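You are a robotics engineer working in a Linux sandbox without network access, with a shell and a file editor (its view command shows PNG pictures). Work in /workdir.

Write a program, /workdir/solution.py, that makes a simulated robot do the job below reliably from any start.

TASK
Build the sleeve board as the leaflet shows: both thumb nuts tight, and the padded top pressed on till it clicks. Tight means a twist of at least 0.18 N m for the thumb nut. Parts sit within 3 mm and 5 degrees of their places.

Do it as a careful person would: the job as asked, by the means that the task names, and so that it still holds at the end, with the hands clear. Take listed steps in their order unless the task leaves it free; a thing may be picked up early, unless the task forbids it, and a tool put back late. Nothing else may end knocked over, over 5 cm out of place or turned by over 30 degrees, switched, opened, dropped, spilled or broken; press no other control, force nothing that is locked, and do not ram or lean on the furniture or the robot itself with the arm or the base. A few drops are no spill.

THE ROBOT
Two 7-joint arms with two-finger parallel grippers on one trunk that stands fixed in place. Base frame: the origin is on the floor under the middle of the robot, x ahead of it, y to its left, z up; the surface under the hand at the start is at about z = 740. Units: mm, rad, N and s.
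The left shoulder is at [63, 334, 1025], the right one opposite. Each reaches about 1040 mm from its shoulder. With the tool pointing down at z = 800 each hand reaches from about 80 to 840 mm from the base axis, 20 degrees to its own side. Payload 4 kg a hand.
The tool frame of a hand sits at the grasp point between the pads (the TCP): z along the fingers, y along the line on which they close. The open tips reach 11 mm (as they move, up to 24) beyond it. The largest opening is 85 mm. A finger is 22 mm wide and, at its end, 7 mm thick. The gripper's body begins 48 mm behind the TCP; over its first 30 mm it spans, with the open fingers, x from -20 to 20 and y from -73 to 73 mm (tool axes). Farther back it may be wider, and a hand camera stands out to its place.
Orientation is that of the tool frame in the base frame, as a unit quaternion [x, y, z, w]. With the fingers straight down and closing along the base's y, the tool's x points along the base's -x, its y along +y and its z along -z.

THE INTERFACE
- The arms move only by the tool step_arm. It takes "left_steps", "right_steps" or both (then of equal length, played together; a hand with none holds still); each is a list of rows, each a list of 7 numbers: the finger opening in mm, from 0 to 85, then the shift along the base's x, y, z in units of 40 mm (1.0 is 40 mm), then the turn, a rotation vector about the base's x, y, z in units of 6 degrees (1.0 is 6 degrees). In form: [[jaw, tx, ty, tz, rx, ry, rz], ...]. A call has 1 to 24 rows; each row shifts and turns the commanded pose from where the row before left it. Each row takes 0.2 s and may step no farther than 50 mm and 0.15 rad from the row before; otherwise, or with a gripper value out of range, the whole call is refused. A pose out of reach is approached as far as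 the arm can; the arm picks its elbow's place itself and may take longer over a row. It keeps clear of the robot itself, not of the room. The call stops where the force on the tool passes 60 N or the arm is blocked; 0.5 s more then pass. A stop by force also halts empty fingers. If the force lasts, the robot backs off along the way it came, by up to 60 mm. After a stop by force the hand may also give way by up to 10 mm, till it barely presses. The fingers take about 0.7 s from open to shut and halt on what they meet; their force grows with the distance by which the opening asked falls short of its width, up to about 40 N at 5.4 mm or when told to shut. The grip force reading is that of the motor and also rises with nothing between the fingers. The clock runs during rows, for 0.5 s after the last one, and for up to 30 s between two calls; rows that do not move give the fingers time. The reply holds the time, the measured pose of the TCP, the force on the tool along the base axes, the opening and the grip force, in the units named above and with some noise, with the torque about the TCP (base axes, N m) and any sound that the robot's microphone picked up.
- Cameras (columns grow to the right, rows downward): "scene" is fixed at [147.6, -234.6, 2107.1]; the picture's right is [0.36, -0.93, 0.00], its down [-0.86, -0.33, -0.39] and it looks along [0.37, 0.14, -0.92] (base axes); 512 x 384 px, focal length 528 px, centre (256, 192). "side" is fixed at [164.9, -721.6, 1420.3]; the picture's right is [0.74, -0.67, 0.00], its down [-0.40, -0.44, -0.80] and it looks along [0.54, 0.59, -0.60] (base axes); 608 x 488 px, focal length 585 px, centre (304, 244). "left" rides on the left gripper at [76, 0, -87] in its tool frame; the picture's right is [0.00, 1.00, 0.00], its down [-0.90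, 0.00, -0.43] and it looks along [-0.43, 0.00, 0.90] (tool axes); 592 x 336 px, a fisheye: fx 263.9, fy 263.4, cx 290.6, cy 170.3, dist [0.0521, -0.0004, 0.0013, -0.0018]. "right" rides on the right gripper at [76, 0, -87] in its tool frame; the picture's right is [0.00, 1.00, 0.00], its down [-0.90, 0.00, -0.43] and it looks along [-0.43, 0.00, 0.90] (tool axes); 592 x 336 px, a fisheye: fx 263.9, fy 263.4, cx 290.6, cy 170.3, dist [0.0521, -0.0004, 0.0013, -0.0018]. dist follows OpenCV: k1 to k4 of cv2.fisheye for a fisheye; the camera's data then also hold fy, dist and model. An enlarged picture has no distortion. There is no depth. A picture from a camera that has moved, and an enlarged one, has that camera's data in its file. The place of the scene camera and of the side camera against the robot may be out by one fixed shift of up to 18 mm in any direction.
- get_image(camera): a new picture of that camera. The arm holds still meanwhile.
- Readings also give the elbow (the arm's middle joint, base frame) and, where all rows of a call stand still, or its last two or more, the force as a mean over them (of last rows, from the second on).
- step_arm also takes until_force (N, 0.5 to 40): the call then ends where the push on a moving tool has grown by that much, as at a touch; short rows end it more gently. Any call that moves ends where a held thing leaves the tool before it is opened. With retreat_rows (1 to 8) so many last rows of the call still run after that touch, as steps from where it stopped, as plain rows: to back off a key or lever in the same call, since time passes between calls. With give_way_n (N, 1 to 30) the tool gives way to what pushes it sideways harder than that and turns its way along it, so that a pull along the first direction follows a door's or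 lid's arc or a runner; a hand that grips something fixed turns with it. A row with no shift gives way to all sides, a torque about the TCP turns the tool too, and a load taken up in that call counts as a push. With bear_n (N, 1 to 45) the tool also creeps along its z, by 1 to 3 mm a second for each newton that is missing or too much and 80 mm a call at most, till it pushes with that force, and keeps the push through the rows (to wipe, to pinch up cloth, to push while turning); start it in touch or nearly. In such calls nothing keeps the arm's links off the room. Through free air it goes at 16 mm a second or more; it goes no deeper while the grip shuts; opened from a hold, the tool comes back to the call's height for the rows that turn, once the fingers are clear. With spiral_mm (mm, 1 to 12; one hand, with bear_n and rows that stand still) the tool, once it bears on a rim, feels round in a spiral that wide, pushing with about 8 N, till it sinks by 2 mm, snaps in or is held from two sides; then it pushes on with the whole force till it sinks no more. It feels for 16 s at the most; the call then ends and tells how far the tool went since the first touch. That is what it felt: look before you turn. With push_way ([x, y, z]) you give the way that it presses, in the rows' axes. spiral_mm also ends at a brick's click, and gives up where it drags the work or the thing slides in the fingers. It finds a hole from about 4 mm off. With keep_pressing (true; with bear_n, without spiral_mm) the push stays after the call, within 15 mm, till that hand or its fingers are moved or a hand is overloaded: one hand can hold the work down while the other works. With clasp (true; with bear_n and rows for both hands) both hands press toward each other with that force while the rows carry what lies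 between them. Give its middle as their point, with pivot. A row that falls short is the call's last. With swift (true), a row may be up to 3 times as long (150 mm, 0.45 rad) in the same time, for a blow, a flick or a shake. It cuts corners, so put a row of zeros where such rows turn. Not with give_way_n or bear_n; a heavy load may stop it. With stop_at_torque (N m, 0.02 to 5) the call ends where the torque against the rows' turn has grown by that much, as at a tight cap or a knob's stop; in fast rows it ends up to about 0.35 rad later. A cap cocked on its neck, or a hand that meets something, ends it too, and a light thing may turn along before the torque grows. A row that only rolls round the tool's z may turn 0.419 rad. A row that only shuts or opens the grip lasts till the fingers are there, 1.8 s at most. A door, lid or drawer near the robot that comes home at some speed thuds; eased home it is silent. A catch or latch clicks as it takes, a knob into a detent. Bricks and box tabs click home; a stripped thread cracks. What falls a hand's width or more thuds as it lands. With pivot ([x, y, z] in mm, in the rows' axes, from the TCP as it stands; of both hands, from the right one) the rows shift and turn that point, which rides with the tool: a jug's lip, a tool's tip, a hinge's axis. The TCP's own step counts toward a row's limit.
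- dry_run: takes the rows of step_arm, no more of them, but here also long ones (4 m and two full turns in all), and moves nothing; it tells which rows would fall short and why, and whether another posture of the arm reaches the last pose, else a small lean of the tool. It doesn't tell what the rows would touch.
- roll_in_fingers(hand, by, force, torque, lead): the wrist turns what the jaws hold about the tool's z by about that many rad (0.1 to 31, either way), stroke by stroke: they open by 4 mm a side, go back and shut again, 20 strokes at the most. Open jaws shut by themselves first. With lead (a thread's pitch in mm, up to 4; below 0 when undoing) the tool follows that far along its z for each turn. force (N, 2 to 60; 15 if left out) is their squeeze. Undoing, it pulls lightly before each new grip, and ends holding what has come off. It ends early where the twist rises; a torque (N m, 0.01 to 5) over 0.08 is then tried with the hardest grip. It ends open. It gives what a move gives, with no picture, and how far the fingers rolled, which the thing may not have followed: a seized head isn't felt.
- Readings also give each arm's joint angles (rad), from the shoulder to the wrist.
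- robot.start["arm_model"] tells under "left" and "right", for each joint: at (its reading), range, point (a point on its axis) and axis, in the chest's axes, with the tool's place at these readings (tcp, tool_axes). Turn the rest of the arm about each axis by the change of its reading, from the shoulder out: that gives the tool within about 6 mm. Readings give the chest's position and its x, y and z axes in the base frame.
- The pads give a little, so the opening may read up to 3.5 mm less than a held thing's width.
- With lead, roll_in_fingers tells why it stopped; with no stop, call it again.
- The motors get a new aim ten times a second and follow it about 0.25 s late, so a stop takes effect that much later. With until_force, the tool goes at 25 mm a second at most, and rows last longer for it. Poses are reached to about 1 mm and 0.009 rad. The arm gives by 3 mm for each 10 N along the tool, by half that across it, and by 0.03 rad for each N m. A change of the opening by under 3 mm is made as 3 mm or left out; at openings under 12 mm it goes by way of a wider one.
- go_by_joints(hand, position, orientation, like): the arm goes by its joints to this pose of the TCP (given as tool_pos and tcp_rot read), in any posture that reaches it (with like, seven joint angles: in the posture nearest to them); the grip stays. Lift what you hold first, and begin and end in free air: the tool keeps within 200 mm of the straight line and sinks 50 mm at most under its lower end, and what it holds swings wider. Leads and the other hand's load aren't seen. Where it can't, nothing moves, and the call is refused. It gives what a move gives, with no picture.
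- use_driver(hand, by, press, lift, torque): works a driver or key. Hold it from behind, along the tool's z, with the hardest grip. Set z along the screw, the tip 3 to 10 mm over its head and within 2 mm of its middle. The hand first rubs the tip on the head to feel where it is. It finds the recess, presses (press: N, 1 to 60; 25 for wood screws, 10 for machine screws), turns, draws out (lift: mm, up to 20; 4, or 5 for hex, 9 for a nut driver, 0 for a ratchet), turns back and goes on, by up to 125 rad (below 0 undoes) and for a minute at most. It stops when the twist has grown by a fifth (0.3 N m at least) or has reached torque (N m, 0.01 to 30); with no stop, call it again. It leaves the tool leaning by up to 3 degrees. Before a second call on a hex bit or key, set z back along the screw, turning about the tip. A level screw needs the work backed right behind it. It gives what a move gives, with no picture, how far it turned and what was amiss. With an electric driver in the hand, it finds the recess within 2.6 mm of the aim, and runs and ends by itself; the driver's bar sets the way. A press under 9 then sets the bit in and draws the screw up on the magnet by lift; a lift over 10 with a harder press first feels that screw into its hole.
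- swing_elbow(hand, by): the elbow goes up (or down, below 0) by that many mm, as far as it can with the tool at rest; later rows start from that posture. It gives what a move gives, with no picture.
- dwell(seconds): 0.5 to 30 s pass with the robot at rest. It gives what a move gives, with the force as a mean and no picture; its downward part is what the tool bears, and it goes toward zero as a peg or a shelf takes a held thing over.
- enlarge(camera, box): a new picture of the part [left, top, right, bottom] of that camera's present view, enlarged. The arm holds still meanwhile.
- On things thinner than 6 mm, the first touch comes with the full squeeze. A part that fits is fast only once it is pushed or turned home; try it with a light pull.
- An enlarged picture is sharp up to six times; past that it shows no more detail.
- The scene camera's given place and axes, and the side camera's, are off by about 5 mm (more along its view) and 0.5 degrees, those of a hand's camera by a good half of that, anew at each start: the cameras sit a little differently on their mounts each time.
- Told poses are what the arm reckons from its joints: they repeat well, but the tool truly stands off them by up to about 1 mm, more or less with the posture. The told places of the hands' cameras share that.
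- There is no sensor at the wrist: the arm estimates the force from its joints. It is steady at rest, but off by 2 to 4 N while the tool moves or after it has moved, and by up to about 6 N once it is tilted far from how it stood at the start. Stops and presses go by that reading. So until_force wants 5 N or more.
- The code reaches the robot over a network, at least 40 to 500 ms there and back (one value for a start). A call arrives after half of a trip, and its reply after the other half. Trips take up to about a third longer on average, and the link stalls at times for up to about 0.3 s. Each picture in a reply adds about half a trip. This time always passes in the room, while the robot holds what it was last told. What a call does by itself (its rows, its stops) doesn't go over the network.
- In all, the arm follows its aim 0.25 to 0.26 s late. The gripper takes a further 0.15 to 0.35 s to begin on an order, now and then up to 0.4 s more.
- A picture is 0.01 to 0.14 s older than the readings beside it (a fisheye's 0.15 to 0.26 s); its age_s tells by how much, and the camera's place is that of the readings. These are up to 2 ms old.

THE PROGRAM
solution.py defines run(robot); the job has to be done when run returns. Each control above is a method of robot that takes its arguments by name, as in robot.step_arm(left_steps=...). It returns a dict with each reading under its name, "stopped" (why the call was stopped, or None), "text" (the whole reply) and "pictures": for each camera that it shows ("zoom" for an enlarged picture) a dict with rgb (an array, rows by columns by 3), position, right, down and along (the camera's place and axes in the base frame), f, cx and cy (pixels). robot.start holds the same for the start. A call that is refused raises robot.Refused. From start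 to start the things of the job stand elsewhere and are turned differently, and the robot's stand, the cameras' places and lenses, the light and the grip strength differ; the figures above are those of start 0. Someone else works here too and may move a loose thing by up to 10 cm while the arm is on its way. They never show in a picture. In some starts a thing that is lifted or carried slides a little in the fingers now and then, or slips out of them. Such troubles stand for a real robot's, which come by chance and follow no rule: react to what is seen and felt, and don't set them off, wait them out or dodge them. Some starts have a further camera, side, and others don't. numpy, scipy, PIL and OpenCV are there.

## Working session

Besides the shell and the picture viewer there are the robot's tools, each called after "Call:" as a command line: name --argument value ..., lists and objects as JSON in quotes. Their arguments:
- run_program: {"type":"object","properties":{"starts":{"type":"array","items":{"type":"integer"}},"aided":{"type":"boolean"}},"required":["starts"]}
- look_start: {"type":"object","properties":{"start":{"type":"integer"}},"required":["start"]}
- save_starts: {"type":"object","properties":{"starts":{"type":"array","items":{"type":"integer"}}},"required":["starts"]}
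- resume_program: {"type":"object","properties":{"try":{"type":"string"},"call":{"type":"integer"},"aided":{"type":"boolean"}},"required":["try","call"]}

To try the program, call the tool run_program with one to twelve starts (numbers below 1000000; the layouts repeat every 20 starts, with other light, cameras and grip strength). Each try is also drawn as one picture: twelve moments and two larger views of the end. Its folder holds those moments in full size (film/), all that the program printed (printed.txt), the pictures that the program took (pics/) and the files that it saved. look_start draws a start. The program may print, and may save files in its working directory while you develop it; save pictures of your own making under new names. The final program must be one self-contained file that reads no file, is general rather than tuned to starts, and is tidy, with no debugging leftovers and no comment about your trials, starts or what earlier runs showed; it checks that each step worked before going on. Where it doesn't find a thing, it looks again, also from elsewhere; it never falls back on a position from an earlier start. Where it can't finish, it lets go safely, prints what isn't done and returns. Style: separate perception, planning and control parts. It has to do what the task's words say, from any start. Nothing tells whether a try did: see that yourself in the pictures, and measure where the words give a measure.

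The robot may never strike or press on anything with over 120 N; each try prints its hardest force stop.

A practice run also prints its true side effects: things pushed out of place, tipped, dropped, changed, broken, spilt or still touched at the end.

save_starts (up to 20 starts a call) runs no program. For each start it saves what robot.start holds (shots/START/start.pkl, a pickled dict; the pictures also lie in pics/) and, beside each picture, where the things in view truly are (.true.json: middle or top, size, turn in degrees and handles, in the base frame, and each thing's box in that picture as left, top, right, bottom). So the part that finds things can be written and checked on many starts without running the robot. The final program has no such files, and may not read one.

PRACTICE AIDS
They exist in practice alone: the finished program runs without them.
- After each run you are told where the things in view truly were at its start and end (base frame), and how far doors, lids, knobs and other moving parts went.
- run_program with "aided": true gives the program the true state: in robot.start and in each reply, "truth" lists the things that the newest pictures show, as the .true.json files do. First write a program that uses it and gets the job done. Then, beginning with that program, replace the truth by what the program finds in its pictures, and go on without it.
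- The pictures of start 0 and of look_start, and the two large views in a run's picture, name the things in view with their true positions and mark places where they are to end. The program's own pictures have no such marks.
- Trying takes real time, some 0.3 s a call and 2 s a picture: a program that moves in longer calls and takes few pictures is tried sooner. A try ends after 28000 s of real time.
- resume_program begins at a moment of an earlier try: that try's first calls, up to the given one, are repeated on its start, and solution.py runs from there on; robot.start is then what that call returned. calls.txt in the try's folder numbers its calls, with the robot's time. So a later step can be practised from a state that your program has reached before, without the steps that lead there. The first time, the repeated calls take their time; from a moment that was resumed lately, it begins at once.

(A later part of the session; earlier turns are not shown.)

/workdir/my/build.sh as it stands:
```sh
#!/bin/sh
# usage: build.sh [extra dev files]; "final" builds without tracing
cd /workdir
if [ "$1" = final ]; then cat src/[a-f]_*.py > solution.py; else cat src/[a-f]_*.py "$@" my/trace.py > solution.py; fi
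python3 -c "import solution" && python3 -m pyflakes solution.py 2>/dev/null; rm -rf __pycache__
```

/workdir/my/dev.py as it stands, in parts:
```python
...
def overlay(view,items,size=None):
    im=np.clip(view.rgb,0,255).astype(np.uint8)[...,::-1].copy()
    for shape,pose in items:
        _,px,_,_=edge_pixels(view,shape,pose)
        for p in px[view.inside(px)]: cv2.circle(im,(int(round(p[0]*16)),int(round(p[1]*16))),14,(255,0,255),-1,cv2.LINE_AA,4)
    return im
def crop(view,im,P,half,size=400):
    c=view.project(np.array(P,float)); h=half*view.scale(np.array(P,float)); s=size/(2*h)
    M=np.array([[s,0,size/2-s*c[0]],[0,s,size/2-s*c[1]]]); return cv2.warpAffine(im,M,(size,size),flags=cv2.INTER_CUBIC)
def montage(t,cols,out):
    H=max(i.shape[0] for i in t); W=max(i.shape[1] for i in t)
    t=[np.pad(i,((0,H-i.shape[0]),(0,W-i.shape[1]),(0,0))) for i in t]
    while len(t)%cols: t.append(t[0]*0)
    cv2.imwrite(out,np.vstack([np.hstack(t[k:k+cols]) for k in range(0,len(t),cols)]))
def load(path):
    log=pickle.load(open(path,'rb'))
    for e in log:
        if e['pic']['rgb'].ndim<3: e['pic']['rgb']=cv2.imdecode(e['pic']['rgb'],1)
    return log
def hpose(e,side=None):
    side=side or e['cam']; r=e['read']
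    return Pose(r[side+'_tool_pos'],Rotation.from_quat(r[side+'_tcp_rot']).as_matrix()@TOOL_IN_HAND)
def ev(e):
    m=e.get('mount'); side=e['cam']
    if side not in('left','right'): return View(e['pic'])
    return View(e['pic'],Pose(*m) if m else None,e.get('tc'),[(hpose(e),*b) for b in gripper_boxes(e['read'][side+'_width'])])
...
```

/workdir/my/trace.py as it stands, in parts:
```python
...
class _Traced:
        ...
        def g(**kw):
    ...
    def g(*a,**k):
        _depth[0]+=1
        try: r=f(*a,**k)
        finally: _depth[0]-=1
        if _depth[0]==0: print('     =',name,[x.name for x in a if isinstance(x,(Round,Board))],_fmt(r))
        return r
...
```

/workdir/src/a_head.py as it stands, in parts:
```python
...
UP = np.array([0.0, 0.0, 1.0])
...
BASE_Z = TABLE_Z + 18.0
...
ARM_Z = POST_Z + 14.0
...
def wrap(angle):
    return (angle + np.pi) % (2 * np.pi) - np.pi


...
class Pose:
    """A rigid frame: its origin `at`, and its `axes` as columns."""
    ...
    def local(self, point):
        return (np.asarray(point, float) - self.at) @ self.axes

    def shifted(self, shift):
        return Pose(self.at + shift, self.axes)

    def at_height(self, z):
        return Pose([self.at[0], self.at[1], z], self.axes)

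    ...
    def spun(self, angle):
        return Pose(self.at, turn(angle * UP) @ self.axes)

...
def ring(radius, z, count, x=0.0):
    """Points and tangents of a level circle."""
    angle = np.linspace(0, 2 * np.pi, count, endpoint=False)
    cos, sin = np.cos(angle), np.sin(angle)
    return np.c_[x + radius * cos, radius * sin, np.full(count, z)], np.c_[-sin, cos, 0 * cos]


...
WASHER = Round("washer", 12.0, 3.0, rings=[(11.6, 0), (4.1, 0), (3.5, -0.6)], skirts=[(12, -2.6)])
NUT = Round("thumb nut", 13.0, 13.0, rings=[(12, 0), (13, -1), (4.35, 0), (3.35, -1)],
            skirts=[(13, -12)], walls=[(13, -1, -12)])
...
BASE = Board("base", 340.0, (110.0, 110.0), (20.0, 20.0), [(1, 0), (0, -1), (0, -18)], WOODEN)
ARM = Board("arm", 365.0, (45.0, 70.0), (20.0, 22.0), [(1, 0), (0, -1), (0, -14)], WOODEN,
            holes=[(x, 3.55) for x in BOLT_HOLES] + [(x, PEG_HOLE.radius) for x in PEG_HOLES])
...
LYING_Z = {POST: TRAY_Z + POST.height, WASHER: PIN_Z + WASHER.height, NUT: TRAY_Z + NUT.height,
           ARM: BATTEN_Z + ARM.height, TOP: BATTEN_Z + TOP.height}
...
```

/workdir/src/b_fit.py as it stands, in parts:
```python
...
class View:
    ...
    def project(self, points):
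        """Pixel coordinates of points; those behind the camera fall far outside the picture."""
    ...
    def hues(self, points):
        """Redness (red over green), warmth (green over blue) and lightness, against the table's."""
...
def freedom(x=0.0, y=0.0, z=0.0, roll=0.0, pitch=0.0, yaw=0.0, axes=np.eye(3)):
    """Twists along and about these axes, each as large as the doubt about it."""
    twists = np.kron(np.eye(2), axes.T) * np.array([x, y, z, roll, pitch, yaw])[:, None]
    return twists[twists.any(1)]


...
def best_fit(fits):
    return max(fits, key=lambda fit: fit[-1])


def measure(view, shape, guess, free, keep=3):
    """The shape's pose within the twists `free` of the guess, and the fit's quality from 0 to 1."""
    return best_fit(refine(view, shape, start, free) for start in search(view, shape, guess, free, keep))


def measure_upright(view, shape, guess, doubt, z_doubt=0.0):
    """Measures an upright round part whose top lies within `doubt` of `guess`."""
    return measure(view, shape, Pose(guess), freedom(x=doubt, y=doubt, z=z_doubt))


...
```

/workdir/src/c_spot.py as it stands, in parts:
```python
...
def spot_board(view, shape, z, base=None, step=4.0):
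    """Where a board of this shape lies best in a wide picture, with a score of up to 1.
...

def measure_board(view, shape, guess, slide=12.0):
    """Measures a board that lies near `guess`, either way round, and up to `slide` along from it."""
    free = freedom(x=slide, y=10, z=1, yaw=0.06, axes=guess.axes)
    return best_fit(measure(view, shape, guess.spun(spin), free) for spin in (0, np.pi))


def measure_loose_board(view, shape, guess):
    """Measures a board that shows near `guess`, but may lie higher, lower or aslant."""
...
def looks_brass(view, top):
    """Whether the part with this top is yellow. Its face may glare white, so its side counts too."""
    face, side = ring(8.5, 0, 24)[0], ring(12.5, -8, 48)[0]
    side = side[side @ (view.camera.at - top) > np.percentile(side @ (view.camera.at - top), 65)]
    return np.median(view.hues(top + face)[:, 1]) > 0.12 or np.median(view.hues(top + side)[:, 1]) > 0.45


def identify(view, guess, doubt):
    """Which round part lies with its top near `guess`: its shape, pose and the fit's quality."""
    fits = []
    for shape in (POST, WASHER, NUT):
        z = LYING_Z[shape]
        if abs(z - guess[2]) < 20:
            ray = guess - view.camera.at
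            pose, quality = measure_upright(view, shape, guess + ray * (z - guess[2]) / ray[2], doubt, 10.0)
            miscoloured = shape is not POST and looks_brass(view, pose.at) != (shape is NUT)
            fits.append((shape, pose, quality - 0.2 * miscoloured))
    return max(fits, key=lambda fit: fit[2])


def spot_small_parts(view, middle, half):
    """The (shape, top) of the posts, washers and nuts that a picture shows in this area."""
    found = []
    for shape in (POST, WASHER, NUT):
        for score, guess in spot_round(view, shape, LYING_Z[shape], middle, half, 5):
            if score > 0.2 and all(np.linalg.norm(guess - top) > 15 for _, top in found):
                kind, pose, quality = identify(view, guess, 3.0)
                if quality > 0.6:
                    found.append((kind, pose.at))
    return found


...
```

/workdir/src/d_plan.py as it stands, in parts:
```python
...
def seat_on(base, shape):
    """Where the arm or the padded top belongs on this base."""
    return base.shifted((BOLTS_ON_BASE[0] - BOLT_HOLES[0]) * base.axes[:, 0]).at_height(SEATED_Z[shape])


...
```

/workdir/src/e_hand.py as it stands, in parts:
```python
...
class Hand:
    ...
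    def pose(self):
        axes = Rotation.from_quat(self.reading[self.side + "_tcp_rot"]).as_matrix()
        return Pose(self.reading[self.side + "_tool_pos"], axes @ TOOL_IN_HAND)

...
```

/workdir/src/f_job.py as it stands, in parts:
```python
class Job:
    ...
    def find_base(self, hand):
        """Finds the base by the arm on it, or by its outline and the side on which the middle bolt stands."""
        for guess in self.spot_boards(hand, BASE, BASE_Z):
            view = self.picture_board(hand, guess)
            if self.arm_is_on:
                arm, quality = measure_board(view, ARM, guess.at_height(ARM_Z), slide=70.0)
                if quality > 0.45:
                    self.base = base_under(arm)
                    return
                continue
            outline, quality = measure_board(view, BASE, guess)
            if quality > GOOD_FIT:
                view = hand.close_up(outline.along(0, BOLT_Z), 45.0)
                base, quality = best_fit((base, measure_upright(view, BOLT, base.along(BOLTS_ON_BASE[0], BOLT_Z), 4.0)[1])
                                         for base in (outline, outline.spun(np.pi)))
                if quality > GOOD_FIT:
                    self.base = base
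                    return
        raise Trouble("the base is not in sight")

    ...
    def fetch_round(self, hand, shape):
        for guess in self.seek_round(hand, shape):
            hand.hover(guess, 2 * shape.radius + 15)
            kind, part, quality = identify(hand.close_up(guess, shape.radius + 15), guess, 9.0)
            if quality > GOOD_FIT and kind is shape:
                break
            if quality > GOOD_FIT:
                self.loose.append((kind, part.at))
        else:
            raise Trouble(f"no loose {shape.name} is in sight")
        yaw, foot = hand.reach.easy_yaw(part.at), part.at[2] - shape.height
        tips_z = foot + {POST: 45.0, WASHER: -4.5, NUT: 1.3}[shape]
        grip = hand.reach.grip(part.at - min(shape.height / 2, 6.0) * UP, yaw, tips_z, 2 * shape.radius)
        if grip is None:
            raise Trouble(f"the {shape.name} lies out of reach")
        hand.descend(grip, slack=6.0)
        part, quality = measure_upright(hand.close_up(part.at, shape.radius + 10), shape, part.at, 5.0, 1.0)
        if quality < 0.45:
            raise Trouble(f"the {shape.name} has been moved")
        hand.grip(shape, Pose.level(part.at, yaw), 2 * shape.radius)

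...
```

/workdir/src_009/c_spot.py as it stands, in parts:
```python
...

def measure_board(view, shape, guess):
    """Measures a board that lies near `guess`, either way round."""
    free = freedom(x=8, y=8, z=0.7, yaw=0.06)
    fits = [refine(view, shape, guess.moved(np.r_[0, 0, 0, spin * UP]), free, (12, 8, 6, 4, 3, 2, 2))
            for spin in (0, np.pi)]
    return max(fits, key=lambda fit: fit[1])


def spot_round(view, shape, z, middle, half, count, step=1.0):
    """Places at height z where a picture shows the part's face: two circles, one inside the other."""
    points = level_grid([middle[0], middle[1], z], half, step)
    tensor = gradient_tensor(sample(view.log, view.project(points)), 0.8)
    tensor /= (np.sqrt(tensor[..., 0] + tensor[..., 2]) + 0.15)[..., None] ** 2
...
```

```bash
cd /workdir && python3 - <<'E'
import re
p='src/c_spot.py'; s=open(p).read()
s=s.replace('''def identify(view, guess, doubt):''','''def identify(view, guess, doubt, z_doubt):''')
s=s.replace("/ ray[2], doubt, 10.0)","/ ray[2], doubt, z_doubt)")
s=s.replace("identify(view, guess, 3.0)","identify(view, guess, 3.0, 1.0)")
s=s.replace('''def measure_board(view, shape, guess, slide=12.0):
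    """Measures a board that lies near `guess`, either way round, and up to `slide` along from it."""
    free = freedom(x=slide, y=10, z=1, yaw=0.06, axes=guess.axes)
    return best_fit(measure(view, shape, guess.spun(spin), free) for spin in (0, np.pi))
''','''def measure_board(view, shape, guess):
    """Measures a board that lies near `guess`, either way round."""
    free = freedom(x=12, y=10, z=1, yaw=0.06, axes=guess.axes)
    return best_fit(measure(view, shape, guess.spun(spin), free) for spin in (0, np.pi))


def measure_mounted_arm(view, guess):
    """Measures the arm on its posts, given the rough pose of all the wood that shows there."""
    free = freedom(x=30, y=18, z=1, yaw=0.16, axes=guess.axes)
    guesses = [guess.shifted(x * guess.axes[:, 0]).at_height(ARM_Z) for x in (-60, 0, 60)]
    return best_fit(measure(view, ARM, pose.spun(spin), free, 2) for pose in guesses for spin in (0, np.pi))
''')
open(p,'w').write(s)
p='src/f_job.py'; s=open(p).read()
s=s.replace("measure_board(view, ARM, guess.at_height(ARM_Z), slide=70.0)","measure_mounted_arm(view, guess)")
s=s.replace("guess, 9.0)\n            if quality > GOOD_FIT and kind","guess, 9.0, 10.0)\n            if quality > GOOD_FIT and kind")
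open(p,'w').write(s)
E
cat > my/t24.py <<'E'
exec(open('my/dev.py').read())
fmt=lambda p:f'{np.round(p.at,1)} y{np.degrees(p.yaw):.1f} t{np.degrees(p.tilt):.1f}'
for run in sorted(glob.glob('runs/009*'))[::1]:
    L=load(run+'/log.pkl'); seen=set(); o=[]
    for i,e in enumerate(L):
        t=e['tag']; fish=e['pic'].get('model')=='fisheye'
        if e['cam']=='scene' or fish: continue
        v=ev(e); t0=time.time()
        if t.startswith('look_for') and t not in seen:
            f=spot_small_parts(v,np.r_[640,350,746.],np.array([230.,200])); print(run[-2:],'small',[(s.name[0],round(p[2]-LYING_Z[s],1)) for s,p in f],round(time.time()-t0,1)); seen.add(t)
            parts=f
        elif t.startswith('fetch_round') and hpose(e).at[2]>860:
            h=hpose(e); s,p=min(parts,key=lambda x:np.linalg.norm(v.project(x[1])-np.array(v.rgb.shape[1::-1])/2))
            k,a,q=identify(v,p,9.,10.); k1,a1,q1=identify(v,p,9.,1.)
            o.append(f'{s.name[0]}{k.name[0]} dz{a.at[2]-LYING_Z[k]:.1f} q{q:.2f}/{q1:.2f}')
        elif t=='fit_board' and e['mount'] and t not in seen:
            seen.add(t); g,sc=spot_board(v,BASE,BASE_Z); t0=time.time(); a,q=measure_mounted_arm(v,g); s=seat_on(Pose(*e['base']),ARM)
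            print(run[-2:],e['n'],'seated: rough',s.local(g.at)[:2].round(),round(np.degrees(wrap(2*(g.yaw-s.yaw))/2)),'->',s.local(a.at).round(1),round(q,2),round(time.time()-t0,1))
    print('  ',o)
E
python3 my/t24.py
```

```text
23 small [('p', np.float64(-0.0)), ('p', np.float64(-0.2)), ('t', np.float64(-0.1)), ('w', np.float64(0.1)), ('w', np.float64(0.0)), ('t', np.float64(-0.1))] 0.7
23 90 seated: rough [-56.   4.] 7 -> [-0.2  0.6  0.3] 0.88 0.9
   ['pp dz-0.3 q0.77/0.77', 'pp dz-0.2 q0.76/0.76', 'ww dz1.6 q0.80/0.80', 'ww dz1.1 q0.77/0.77', 'tt dz0.1 q0.71/0.72']
25 small [('p', np.float64(-0.2)), ('p', np.float64(-0.3)), ('t', np.float64(-0.0)), ('w', np.float64(0.1)), ('w', np.float64(0.1)), ('t', np.float64(-0.2))] 0.8
25 106 seated: rough [37.  6.] 2 -> [1.3 1.5 2.1] 0.73 1.5
   ['pp dz-1.6 q0.77/0.77', 'pp dz-1.4 q0.77/0.77', 'ww dz-0.2 q0.82/0.82', 'ww dz-0.2 q0.85/0.85', 'tt dz-1.2 q0.72/0.72', 'tt dz-0.7 q0.72/0.72']
33 small [('p', np.float64(-0.7)), ('p', np.float64(-0.4)), ('t', np.float64(0.1)), ('t', np.float64(-0.0)), ('w', np.float64(0.1)), ('w', np.float64(0.1))] 0.8
33 107 seated: rough [11. -0.] 1 -> [7.8 0.1 2. ] 0.6 1.3
33 small [('w', np.float64(0.2)), ('t', np.float64(-0.1))] 0.8
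   ['pp dz-3.1 q0.81/0.80', 'pp dz-2.6 q0.82/0.81', 'ww dz-1.6 q0.86/0.88', 'ww dz-1.8 q0.87/0.87', 'wt dz-2.0 q0.73/0.73', 'ww dz8.3 q0.74/0.74', 'ww dz0.0 q0.00/0.00', 'wt dz-2.3 q0.73/0.73', 'wt dz-2.5 q0.73/0.72']
38 small [('p', np.float64(-0.7)), ('p', np.float64(-1.0)), ('t', np.float64(-0.0)), ('t', np.float64(-0.1)), ('w', np.float64(-0.0)), ('w', np.float64(0.0))] 0.8
38 89 seated: rough [74.  4.] 4 -> [ 1.2 -0.2  0.5] 0.7 1.1
38 small [('w', np.float64(0.1)), ('t', np.float64(-0.1))] 0.9
   ['pp dz-3.8 q0.77/0.75', 'pp dz-3.6 q0.79/0.77', 'ww dz-1.9 q0.77/0.77', 'ww dz-2.3 q0.76/0.75', 'wt dz-2.7 q0.74/0.72', 'wt dz-2.4 q0.70/0.71', 'wt dz-2.3 q0.71/0.73', 'wt dz-2.1 q0.70/0.71', 'wt dz-2.5 q0.71/0.72']
41 small [('p', np.float64(-0.0)), ('p', np.float64(0.0)), ('w', np.float64(0.1)), ('t', np.float64(-0.0)), ('w', np.float64(0.1)), ('t', np.float64(-0.1))] 0.7
41 106 seated: rough [ 2. -0.] 1 -> [59.8 -7.4 -0.1] 0.37 1.3
   ['pp dz-1.0 q0.79/0.79', 'pp dz-1.7 q0.74/0.74']
47 small [('p', np.float64(-0.3)), ('p', np.float64(-0.5)), ('t', np.float64(0.0)), ('w', np.float64(0.0)), ('t', np.float64(-0.0)), ('w', np.float64(0.0))] 0.7
47 89 seated: rough [-67.   6.] 8 -> [-0.8  2.   2. ] 0.84 1.1
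   ['pp dz-0.5 q0.80/0.80', 'pp dz0.2 q0.83/0.84', 'ww dz0.8 q0.79/0.79', 'ww dz1.1 q0.79/0.79', 'tt dz0.5 q0.73/0.73', 'tt dz0.2 q0.71/0.72']
51 small [('p', np.float64(-0.1)), ('p', np.float64(0.0)), ('t', np.float64(-0.0)), ('w', np.float64(0.1)), ('w', np.float64(0.0)), ('t', np.float64(-0.2))] 0.8
51 138 seated: rough [39. -3.] -3 -> [0.1 1.5 1.7] 0.71 1.5
   ['pp dz-1.3 q0.77/0.77', 'pp dz-2.4 q0.76/0.76', 'ww dz-1.2 q0.89/0.89', 'ww dz-1.0 q0.86/0.86', 'tt dz-1.9 q0.73/0.73', 'tt dz-1.3 q0.72/0.72']
54 small [('p', np.float64(1.3)), ('p', np.float64(1.3)), ('t', np.float64(-0.1)), ('w', np.float64(0.1)), ('w', np.float64(0.1)), ('t', np.float64(-0.1))] 0.8
54 107 seated: rough [0. 0.] 1 -> [-1.6 -0.2  3. ] 0.52 1.3
   ['pp dz2.5 q0.74/0.73', 'pp dz2.3 q0.77/0.78', 'ww dz3.4 q0.95/0.95', 'ww dz3.8 q0.94/0.95', 'tw dz13.3 q0.70/0.71', 'tt dz3.2 q0.70/0.69']
```

```bash
cd /workdir && cat > my/t25.py <<'E'
exec(open('my/dev.py').read())
T=[]
L=load('runs/009_start41/log.pkl')
e=[e for e in L if e['n']==106][0]; v=ev(e); s=seat_on(Pose(*e['base']),ARM)
g,sc=spot_board(v,BASE,BASE_Z); a,q=measure_mounted_arm(v,g); b,qb=measure_loose_board(v,ARM,s); print(q,qb,s.local(b.at),np.degrees(b.tilt))
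T.append(overlay(v,[(ARM,b)]))
L=load('runs/009_start54/log.pkl')
for e in L:
    if e['tag'].startswith('look_for') and e['pic'].get('model')!='fisheye': parts=spot_small_parts(ev(e),np.r_[640,350,746.],np.array([230.,200])); break
for e in L:
    if e['tag'].startswith('fetch_round') and hpose(e).at[2]>860:
        v=ev(e); s,p=min(parts,key=lambda x:np.linalg.norm(v.project(x[1])-np.array(v.rgb.shape[1::-1])/2))
        if s is NUT:
            it=[]
            for sh in (NUT,WASHER):
              for zd in (1,10):
                ray=p-v.camera.at; a,q=measure_upright(v,sh,p+ray*(LYING_Z[sh]-p[2])/ray[2],9,zd); print(e['n'],sh.name,zd,a.at,round(q,2),looks_brass(v,a.at)); 
              it.append((sh,a))
            T.append(crop(v,overlay(v,it[:1]),p,25,400))
montage(T,3,'my/a.png')
E
python3 my/t25.py
```

```text
0.3684210526315789 0.5892857142857143 [-0.676 -0.35   2.189] 4.821060105401772
146 thumb nut 1 [607.407 369.216 762.049] 0.91 False
146 thumb nut 10 [607.473 369.222 762.262] 0.89 False
146 washer 1 [606.073 369.129 759.464] 0.46 True
146 washer 10 [609.997 369.398 770.286] 0.7 False
170 thumb nut 1 [624.423 280.748 761.963] 0.89 False
170 thumb nut 10 [624.486 280.742 762.166] 0.9 False
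170 washer 1 [623.085 280.928 759.305] 0.47 True
170 washer 10 [626.984 280.486 770.151] 0.69 False
```

View /workdir/my/a.png

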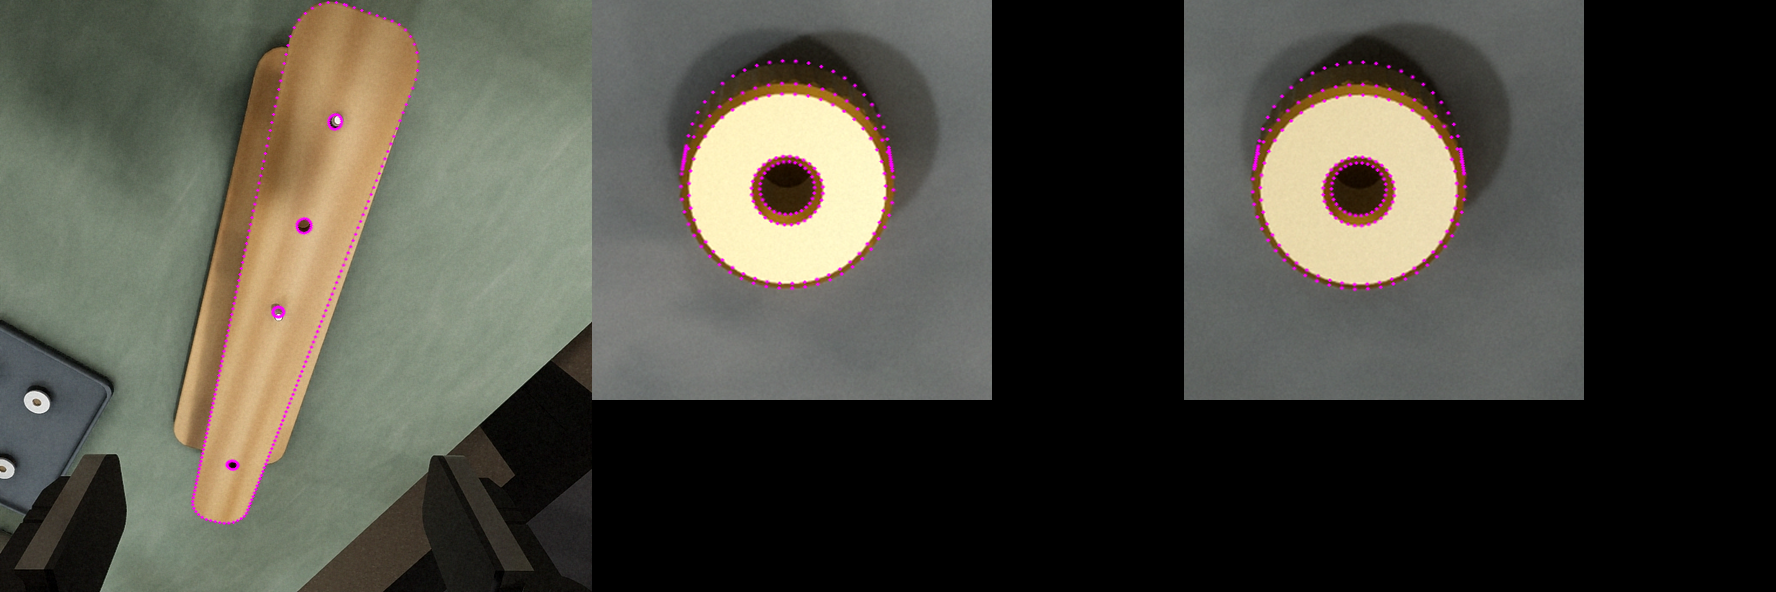

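```bash
cd /workdir && python3 - <<'E'
p='src/c_spot.py'; s=open(p).read()
s=s.replace('''    """Whether the part with this top is yellow. Its face may glare white, so its side counts too."""
    face, side = ring(8.5, 0, 24)[0], ring(12.5, -8, 48)[0]
    side = side[side @ (view.camera.at - top) > np.percentile(side @ (view.camera.at - top), 65)]
    return np.median(view.hues(top + face)[:, 1]) > 0.12 or np.median(view.hues(top + side)[:, 1]) > 0.45
''','''    """Whether the part with this top is yellow. Its face may glare white, so its rim and side count too."""
    rim = ring(12.5, -0.5, 48)[0]
    rim = rim[np.argsort(rim @ (view.camera.at - top))[-16:]]
    face, rim, side = (np.median(view.hues(top + points)[:, 1]) for points in (ring(8.5, 0, 24)[0], rim, rim - 7 * UP))
    return face > 0.12 or max(rim, side) > 0.45
''')
s=s.replace('''def measure_mounted_arm(view, guess):
    """Measures the arm on its posts, given the rough pose of all the wood that shows there."""
    free = freedom(x=30, y=18, z=1, yaw=0.16, axes=guess.axes)
    guesses = [guess.shifted(x * guess.axes[:, 0]).at_height(ARM_Z) for x in (-60, 0, 60)]
    return best_fit(measure(view, ARM, pose.spun(spin), free, 2) for pose in guesses for spin in (0, np.pi))
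''','''def measure_mounted_arm(view, last_seen, wood):
    """Measures the arm on its posts: where it was last seen, or near the rough pose of the `wood`."""
    free = freedom(x=30, y=18, z=1, yaw=0.16, axes=wood.axes)
    guesses = [wood.shifted(x * wood.axes[:, 0]).at_height(ARM_Z) for x in (-60, 0, 60)]
    fits = [measure(view, ARM, guess.spun(spin), free, 2) for guess in guesses for spin in (0, np.pi)]
    return best_fit(fits + [measure_loose_board(view, ARM, last_seen)])
''')
open(p,'w').write(s)
p='src/f_job.py'; s=open(p).read()
s=s.replace("measure_mounted_arm(view, guess)","measure_mounted_arm(view, seat_on(self.base, ARM), guess)")
open(p,'w').write(s)
E
sed -i 's/a,q=measure_mounted_arm(v,g); s=seat_on(Pose(\*e\[.base.\]),ARM)/s=seat_on(Pose(*e["base"]),ARM); a,q=measure_mounted_arm(v,s,g)/; s/round(p\[2\]-LYING_Z\[s\],1)/round(float(p[2]-LYING_Z[s]),1)/' my/t24.py; python3 my/t24.py | cut -c1-200; my/build.sh
```

```text
23 small [('p', -0.0), ('p', -0.2), ('t', -0.1), ('w', 0.1), ('w', 0.0), ('t', -0.1)] 0.7
23 90 seated: rough [-56.   4.] 7 -> [-0.2  0.6  0.3] 0.88 1.4
   ['pp dz-0.3 q0.77/0.77', 'pp dz-0.2 q0.76/0.76', 'ww dz1.6 q0.80/0.80', 'ww dz1.1 q0.77/0.77', 'tt dz0.1 q0.91/0.92']
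25 small [('p', -0.2), ('p', -0.3), ('t', -0.0), ('w', 0.1), ('w', 0.1), ('t', -0.2)] 0.7
25 106 seated: rough [37.  6.] 2 -> [1.3 1.5 2.1] 0.73 2.1
   ['pp dz-1.6 q0.77/0.77', 'pp dz-1.4 q0.77/0.77', 'ww dz-0.2 q0.82/0.82', 'ww dz-0.2 q0.85/0.85', 'tt dz-1.2 q0.92/0.92', 'tt dz-0.7 q0.92/0.92']
33 small [('p', -0.7), ('p', -0.4), ('t', 0.1), ('t', -0.0), ('w', 0.1), ('w', 0.1)] 0.8
33 107 seated: rough [11. -0.] 1 -> [7.8 0.1 2. ] 0.6 2.0
33 small [('w', 0.2), ('t', -0.1)] 0.8
   ['pp dz-3.1 q0.81/0.80', 'pp dz-2.6 q0.82/0.81', 'ww dz-1.6 q0.86/0.88', 'ww dz-1.8 q0.87/0.87', 'wt dz-2.0 q0.93/0.93', 'wt dz-2.3 q0.93/0.94', 'ww dz0.0 q0.00/0.00', 'wt dz-2.3 q0.93/0.93', 'wt d
38 small [('p', -0.7), ('p', -1.0), ('t', -0.0), ('t', -0.1), ('w', -0.0), ('w', 0.0)] 0.8
38 89 seated: rough [74.  4.] 4 -> [ 1.2 -0.2  0.5] 0.7 1.6
38 small [('w', 0.1), ('t', -0.1)] 0.7
   ['pp dz-3.8 q0.77/0.75', 'pp dz-3.6 q0.79/0.77', 'ww dz-1.9 q0.77/0.77', 'ww dz-2.3 q0.76/0.75', 'wt dz-2.7 q0.94/0.92', 'wt dz-2.4 q0.90/0.91', 'wt dz-2.3 q0.91/0.93', 'wt dz-2.1 q0.90/0.91', 'wt 
41 small [('p', -0.0), ('p', 0.0), ('w', 0.1), ('t', -0.0), ('w', 0.1), ('t', -0.1)] 0.7
41 106 seated: rough [ 2. -0.] 1 -> [-0.7 -0.3  2.2] 0.59 2.0
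   ['pp dz-1.0 q0.79/0.79', 'pp dz-1.7 q0.74/0.74']
47 small [('p', -0.3), ('p', -0.5), ('t', 0.0), ('w', 0.0), ('t', -0.0), ('w', 0.0)] 0.7
47 89 seated: rough [-67.   6.] 8 -> [-0.8  2.   2. ] 0.84 1.5
   ['pp dz-0.5 q0.80/0.80', 'pp dz0.2 q0.83/0.84', 'ww dz0.8 q0.79/0.79', 'ww dz1.1 q0.79/0.79', 'tt dz0.5 q0.93/0.93', 'tt dz0.2 q0.91/0.92']
51 small [('p', -0.1), ('p', 0.0), ('t', -0.0), ('w', 0.1), ('w', 0.0), ('t', -0.2)] 0.8
51 138 seated: rough [39. -3.] -3 -> [0.1 1.5 1.7] 0.71 2.1
   ['pp dz-1.3 q0.77/0.77', 'pp dz-2.4 q0.76/0.76', 'ww dz-1.2 q0.89/0.89', 'ww dz-1.0 q0.86/0.86', 'tt dz-1.9 q0.93/0.93', 'tt dz-1.3 q0.92/0.92']
54 small [('p', 1.3), ('p', 1.3), ('t', -0.1), ('w', 0.1), ('w', 0.1), ('t', -0.1)] 0.7
54 107 seated: rough [0. 0.] 1 -> [-1.6 -0.2  3. ] 0.52 1.8
   ['pp dz2.5 q0.74/0.73', 'pp dz2.3 q0.77/0.78', 'ww dz3.4 q0.95/0.95', 'ww dz3.8 q0.94/0.95', 'tt dz3.3 q0.89/0.91', 'tt dz3.2 q0.90/0.89']
```

Call:
run_program --starts '[1002,1005,1013,1018]'

```text
start 1002: the program ran to its end; ended at 1092 s after 355 calls; force stops 0; side effects: none; picture: runs/012_start1002/film.png
truly, at the start (base frame, mm): sleeve board base middle [579.0, 72.0, 803.0], turned 173.0 degrees; sleeve board arm middle [751.0, -165.0, 767.0], turned -179.0 degrees; wooden post middle [672.0, 488.0, 783.0], turned -85.0 degrees; washer middle [556.0, 479.0, 755.0], turned -85.0 degrees; wooden post middle [680.0, 399.0, 783.0], turned -85.0 degrees; washer middle [563.0, 389.0, 755.0], turned -85.0 degrees; thumb nut middle [611.0, 483.0, 752.0], turned -85.0 degrees; thumb nut middle [618.0, 394.0, 752.0], turned -85.0 degrees; padded top middle [752.0, -259.0, 768.0], turned -179.0 degrees; sleeve board parts tray middle [614.0, 439.0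, 747.0], turned -85.0 degrees; small orange t-shirt middle [578.0, 727.0, 775.0], its own corners (two of the hem, then the upper outer ends) [[498.0, 703.0, 747.0], [563.0, 728.0, 745.0], [635.0, 628.0, 745.0], [513.0, 794.0, 745.0]], the middle of its top edge [657.0, 709.0, 749.0], 20% lying open; ironing tub middle [663.0, 724.0, 780.0], turned -84.0 degrees; small orange t-shirt middle [751.0, 732.0, 775.0], its own corners (two of the hem, then the upper outer ends) [[723.0, 720.0, 746.0], [750.0, 714.0, 745.0], [825.0, 655.0, 745.0], [727.0, 830.0, 746.0]], the middle of its top edge [791.0, 765.0, 746.0], 20% lying open
truly, at the end (base frame, mm): sleeve board base middle [578.0, 72.0, 803.0], turned 172.0 degrees; sleeve board arm middle [581.0, 72.0, 842.0], turned 173.0 degrees; wooden post middle [563.0, 74.0, 797.0], turned -129.0 degrees; washer middle [563.0, 75.0, 850.0], turned -133.0 degrees; wooden post middle [450.0, 90.0, 797.0], turned -124.0 degrees; washer middle [449.0, 90.0, 850.0], turned -126.0 degrees; thumb nut middle [563.0, 74.0, 858.0], turned -164.0 degrees; thumb nut middle [449.0, 90.0, 858.0], turned 168.0 degrees; padded top middle [581.0, 72.0, 857.0], turned 173.0 degrees; small orange t-shirt middle [578.0, 727.0, 775.0], its own corners (two of the hem, then the upper outer ends) [[498.0, 703.0, 747.0], [563.0, 728.0, 745.0], [635.0, 628.0, 745.0], [513.0, 794.0, 745.0]], the middle of its top edge [657.0, 709.0, 749.0], 20% lying open; sleeve board parts tray middle [614.0, 439.0, 747.0], turned -85.0 degrees; ironing tub middle [663.0, 724.0, 780.0], turned -84.0 degrees
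the nut on the middle bolt: the thumb nut slipped out of the fingers
the nut on the middle bolt: the thumb nut slipped out of the fingers
the nut on the middle bolt: it did not go on
the nut on the middle bolt: it did not go on
the nut on the middle bolt: it did not go on
the nut on the middle bolt: it did not go on
the nut on the middle bolt: it did not go on
The sleeve board is built.
real 1554 {'step_arm': 541, 'get_image': 8, 'enlarge': 66, 'go_by_joints': 2, 'roll_in_fingers': 893}

start 1005: the program ran to its end; ended at 1162 s after 352 calls; force stops 0; side effects: none; picture: runs/012_start1005/film.png
truly, at the start (base frame, mm): sleeve board base middle [573.0, 51.0, 803.0], turned -16.0 degrees; sleeve board arm middle [794.0, -268.0, 767.0], turned -175.0 degrees; wooden post middle [716.0, 352.0, 783.0], turned -92.0 degrees; washer middle [599.0, 356.0, 755.0], turned -92.0 degrees; wooden post middle [713.0, 262.0, 783.0], turned -92.0 degrees; washer middle [596.0, 266.0, 755.0], turned -92.0 degrees; thumb nut middle [654.0, 354.0, 752.0], turned -92.0 degrees; thumb nut middle [651.0, 264.0, 752.0], turned -92.0 degrees; padded top middle [802.0, -361.0, 768.0], turned -175.0 degrees; sleeve board parts tray middle [653.0, 309.0, 747.0], turned -92.0 degrees
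truly, at the end (base frame, mm): sleeve board base middle [544.0, 59.0, 803.0], turned -15.0 degrees; sleeve board arm middle [542.0, 60.0, 842.0], turned -15.0 degrees; wooden post middle [559.0, 55.0, 797.0], turned -123.0 degrees; washer middle [559.0, 55.0, 850.0], turned -134.0 degrees; wooden post middle [670.0, 26.0, 797.0], turned -105.0 degrees; washer middle [670.0, 26.0, 850.0], turned -110.0 degrees; thumb nut middle [670.0, 26.0, 858.0], turned -139.0 degrees; thumb nut middle [559.0, 55.0, 858.0], turned -135.0 degrees; padded top middle [542.0, 60.0, 857.0], turned -15.0 degrees; small orange t-shirt middle [656.0, 622.0, 775.0], its own corners (two of the hem, then the upper outer ends) [[573.0, 607.0, 747.0], [641.0, 626.0, 745.0], [702.0, 519.0, 745.0], [598.0, 696.0, 745.0]], the middle of its top edge [733.0, 596.0, 749.0], 20% lying open
the post on the outer bolt: the left hand was stopped: stopped in row 5 (left hand): the held thing left the tool; the commanded pose is now the measured one
the post on the outer bolt: the post slipped out of the fingers
the nut on the middle bolt: the thumb nut has been moved
the nut on the middle bolt: the thumb nut slipped out of the fingers
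The sleeve board is built.
real 1481 {'step_arm': 497, 'get_image': 11, 'enlarge': 66, 'go_by_joints': 5, 'roll_in_fingers': 858}

start 1013: the program ran to its end; ended at 1146 s after 369 calls; force stops 0; side effects: none; picture: runs/012_start1013/film.png
truly, at the start (base frame, mm): sleeve board base middle [665.0, -2.0, 803.0], turned 112.0 degrees; sleeve board arm middle [691.0, -289.0, 767.0], turned -170.0 degrees; wooden post middle [649.0, 397.0, 783.0], turned -85.0 degrees; washer middle [532.0, 386.0, 755.0], turned -85.0 degrees; wooden post middle [657.0, 307.0, 783.0], turned -85.0 degrees; washer middle [540.0, 297.0, 755.0], turned -85.0 degrees; thumb nut middle [587.0, 391.0, 752.0], turned -85.0 degrees; thumb nut middle [595.0, 302.0, 752.0], turned -85.0 degrees; padded top middle [707.0, -382.0, 768.0], turned -170.0 degrees; sleeve board parts tray middle [591.0, 346.0, 747.0], turned -85.0 degrees
truly, at the end (base frame, mm): sleeve board base middle [642.0, -32.0, 803.0], turned 114.0 degrees; sleeve board arm middle [644.0, -33.0, 842.0], turned 114.0 degrees; wooden post middle [636.0, -18.0, 797.0], turned -121.0 degrees; washer middle [636.0, -17.0, 850.0], turned -122.0 degrees; wooden post middle [589.0, 88.0, 797.0], turned -105.0 degrees; washer middle [589.0, 86.0, 850.0], turned -101.0 degrees; thumb nut middle [636.0, -18.0, 858.0], turned -145.0 degrees; thumb nut middle [589.0, 87.0, 858.0], turned -128.0 degrees; padded top middle [706.0, -381.0, 768.0], turned -170.0 degrees; small orange t-shirt middle [570.0, 610.0, 775.0], its own corners (two of the hem, then the upper outer ends) [[488.0, 590.0, 747.0], [555.0, 613.0, 745.0], [621.0, 509.0, 745.0], [509.0, 681.0, 745.0]], the middle of its top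 edge [648.0, 588.0, 749.0], 20% lying open; ironing tub middle [655.0, 603.0, 780.0], turned -87.0 degrees; sleeve board parts tray middle [591.0, 346.0, 747.0], turned -85.0 degrees
the padded top: the right hand fell short
the padded top: the peg holes were not in their places
the padded top: the right hand fell short
the padded top: the right hand fell short
the padded top: the peg holes were not in their places
the padded top: the right hand fell short
the padded top: the peg holes were not in their places
the padded top: the peg holes were not in their places
the padded top: the peg holes were not in their places
the padded top: the peg holes were not in their places
Not done: the padded top; pressing the top home.
real 1527 {'step_arm': 581, 'get_image': 14, 'enlarge': 66, 'go_by_joints': 2, 'roll_in_fingers': 811}

start 1018: the program ran to its end; ended at 932 s after 271 calls; force stops 0; side effects: none; picture: runs/012_start1018/film.png
truly, at the start (base frame, mm): sleeve board base middle [548.0, 20.0, 803.0], turned 73.0 degrees; sleeve board arm middle [800.0, -276.0, 767.0], turned -178.0 degrees; wooden post middle [652.0, 384.0, 783.0], turned -90.0 degrees; washer middle [535.0, 385.0, 755.0], turned -90.0 degrees; wooden post middle [651.0, 294.0, 783.0], turned -90.0 degrees; washer middle [534.0, 295.0, 755.0], turned -90.0 degrees; thumb nut middle [590.0, 385.0, 752.0], turned -90.0 degrees; thumb nut middle [589.0, 295.0, 752.0], turned -90.0 degrees; padded top middle [802.0, -369.0, 768.0], turned -178.0 degrees; sleeve board parts tray middle [590.0, 340.0, 747.0], turned -90.0 degrees; small orange t-shirt middle [559.0, 603.0, 775.0], its own corners (two of the hem, then the upper outer ends) [[478.0, 579.0, 747.0],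 [544.0, 605.0, 745.0], [616.0, 505.0, 745.0], [493.0, 670.0, 745.0]], the middle of its top edge [638.0, 586.0, 749.0], 20% lying open; ironing tub middle [644.0, 601.0, 780.0], turned -83.0 degrees; sleeve board tray middle [798.0, -323.0, 750.0], turned -88.0 degrees; small orange t-shirt middle [731.0, 610.0, 775.0], its own corners (two of the hem, then the upper outer ends) [[703.0, 598.0, 746.0], [731.0, 592.0, 745.0], [805.0, 533.0, 745.0], [706.0, 708.0, 746.0]], the middle of its top edge [771.0, 644.0, 746.0], 20% lying open
truly, at the end (base frame, mm): sleeve board base middle [548.0, 20.0, 803.0], turned 73.0 degrees; sleeve board arm middle [548.0, 17.0, 842.0], turned 74.0 degrees; wooden post middle [553.0, 35.0, 797.0], turned -126.0 degrees; washer middle [553.0, 34.0, 850.0], turned -131.0 degrees; wooden post middle [586.0, 145.0, 797.0], turned -106.0 degrees; washer middle [585.0, 144.0, 850.0], turned -106.0 degrees; thumb nut middle [552.0, 34.0, 858.0], turned -156.0 degrees; thumb nut middle [585.0, 145.0, 858.0], turned -136.0 degrees; padded top middle [548.0, 17.0, 857.0], turned 74.0 degrees; small orange t-shirt middle [559.0, 603.0, 775.0], its own corners (two of the hem, then the upper outer ends) [[478.0, 579.0, 747.0], [544.0, 605.0, 745.0], [616.0, 505.0, 745.0], [493.0, 670.0, 745.0]], the middle of its top edge [638.0, 586.0, 749.0], 20% lying open; ironing tub middle [644.0, 601.0, 780.0], turned -83.0 degrees; sleeve board parts tray middle [590.0, 340.0, 747.0], turned -90.0 degrees; small orange t-shirt middle [731.0, 610.0, 775.0], its own corners (two of the hem, then the upper outer ends) [[703.0, 598.0, 746.0], [731.0, 592.0, 745.0], [805.0, 533.0, 745.0], [706.0, 708.0, 746.0]], the middle of its top edge [771.0, 644.0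, 746.0], 20% lying open
The sleeve board is built.
real 1352 {'step_arm': 398, 'get_image': 6, 'enlarge': 42, 'roll_in_fingers': 873}
```

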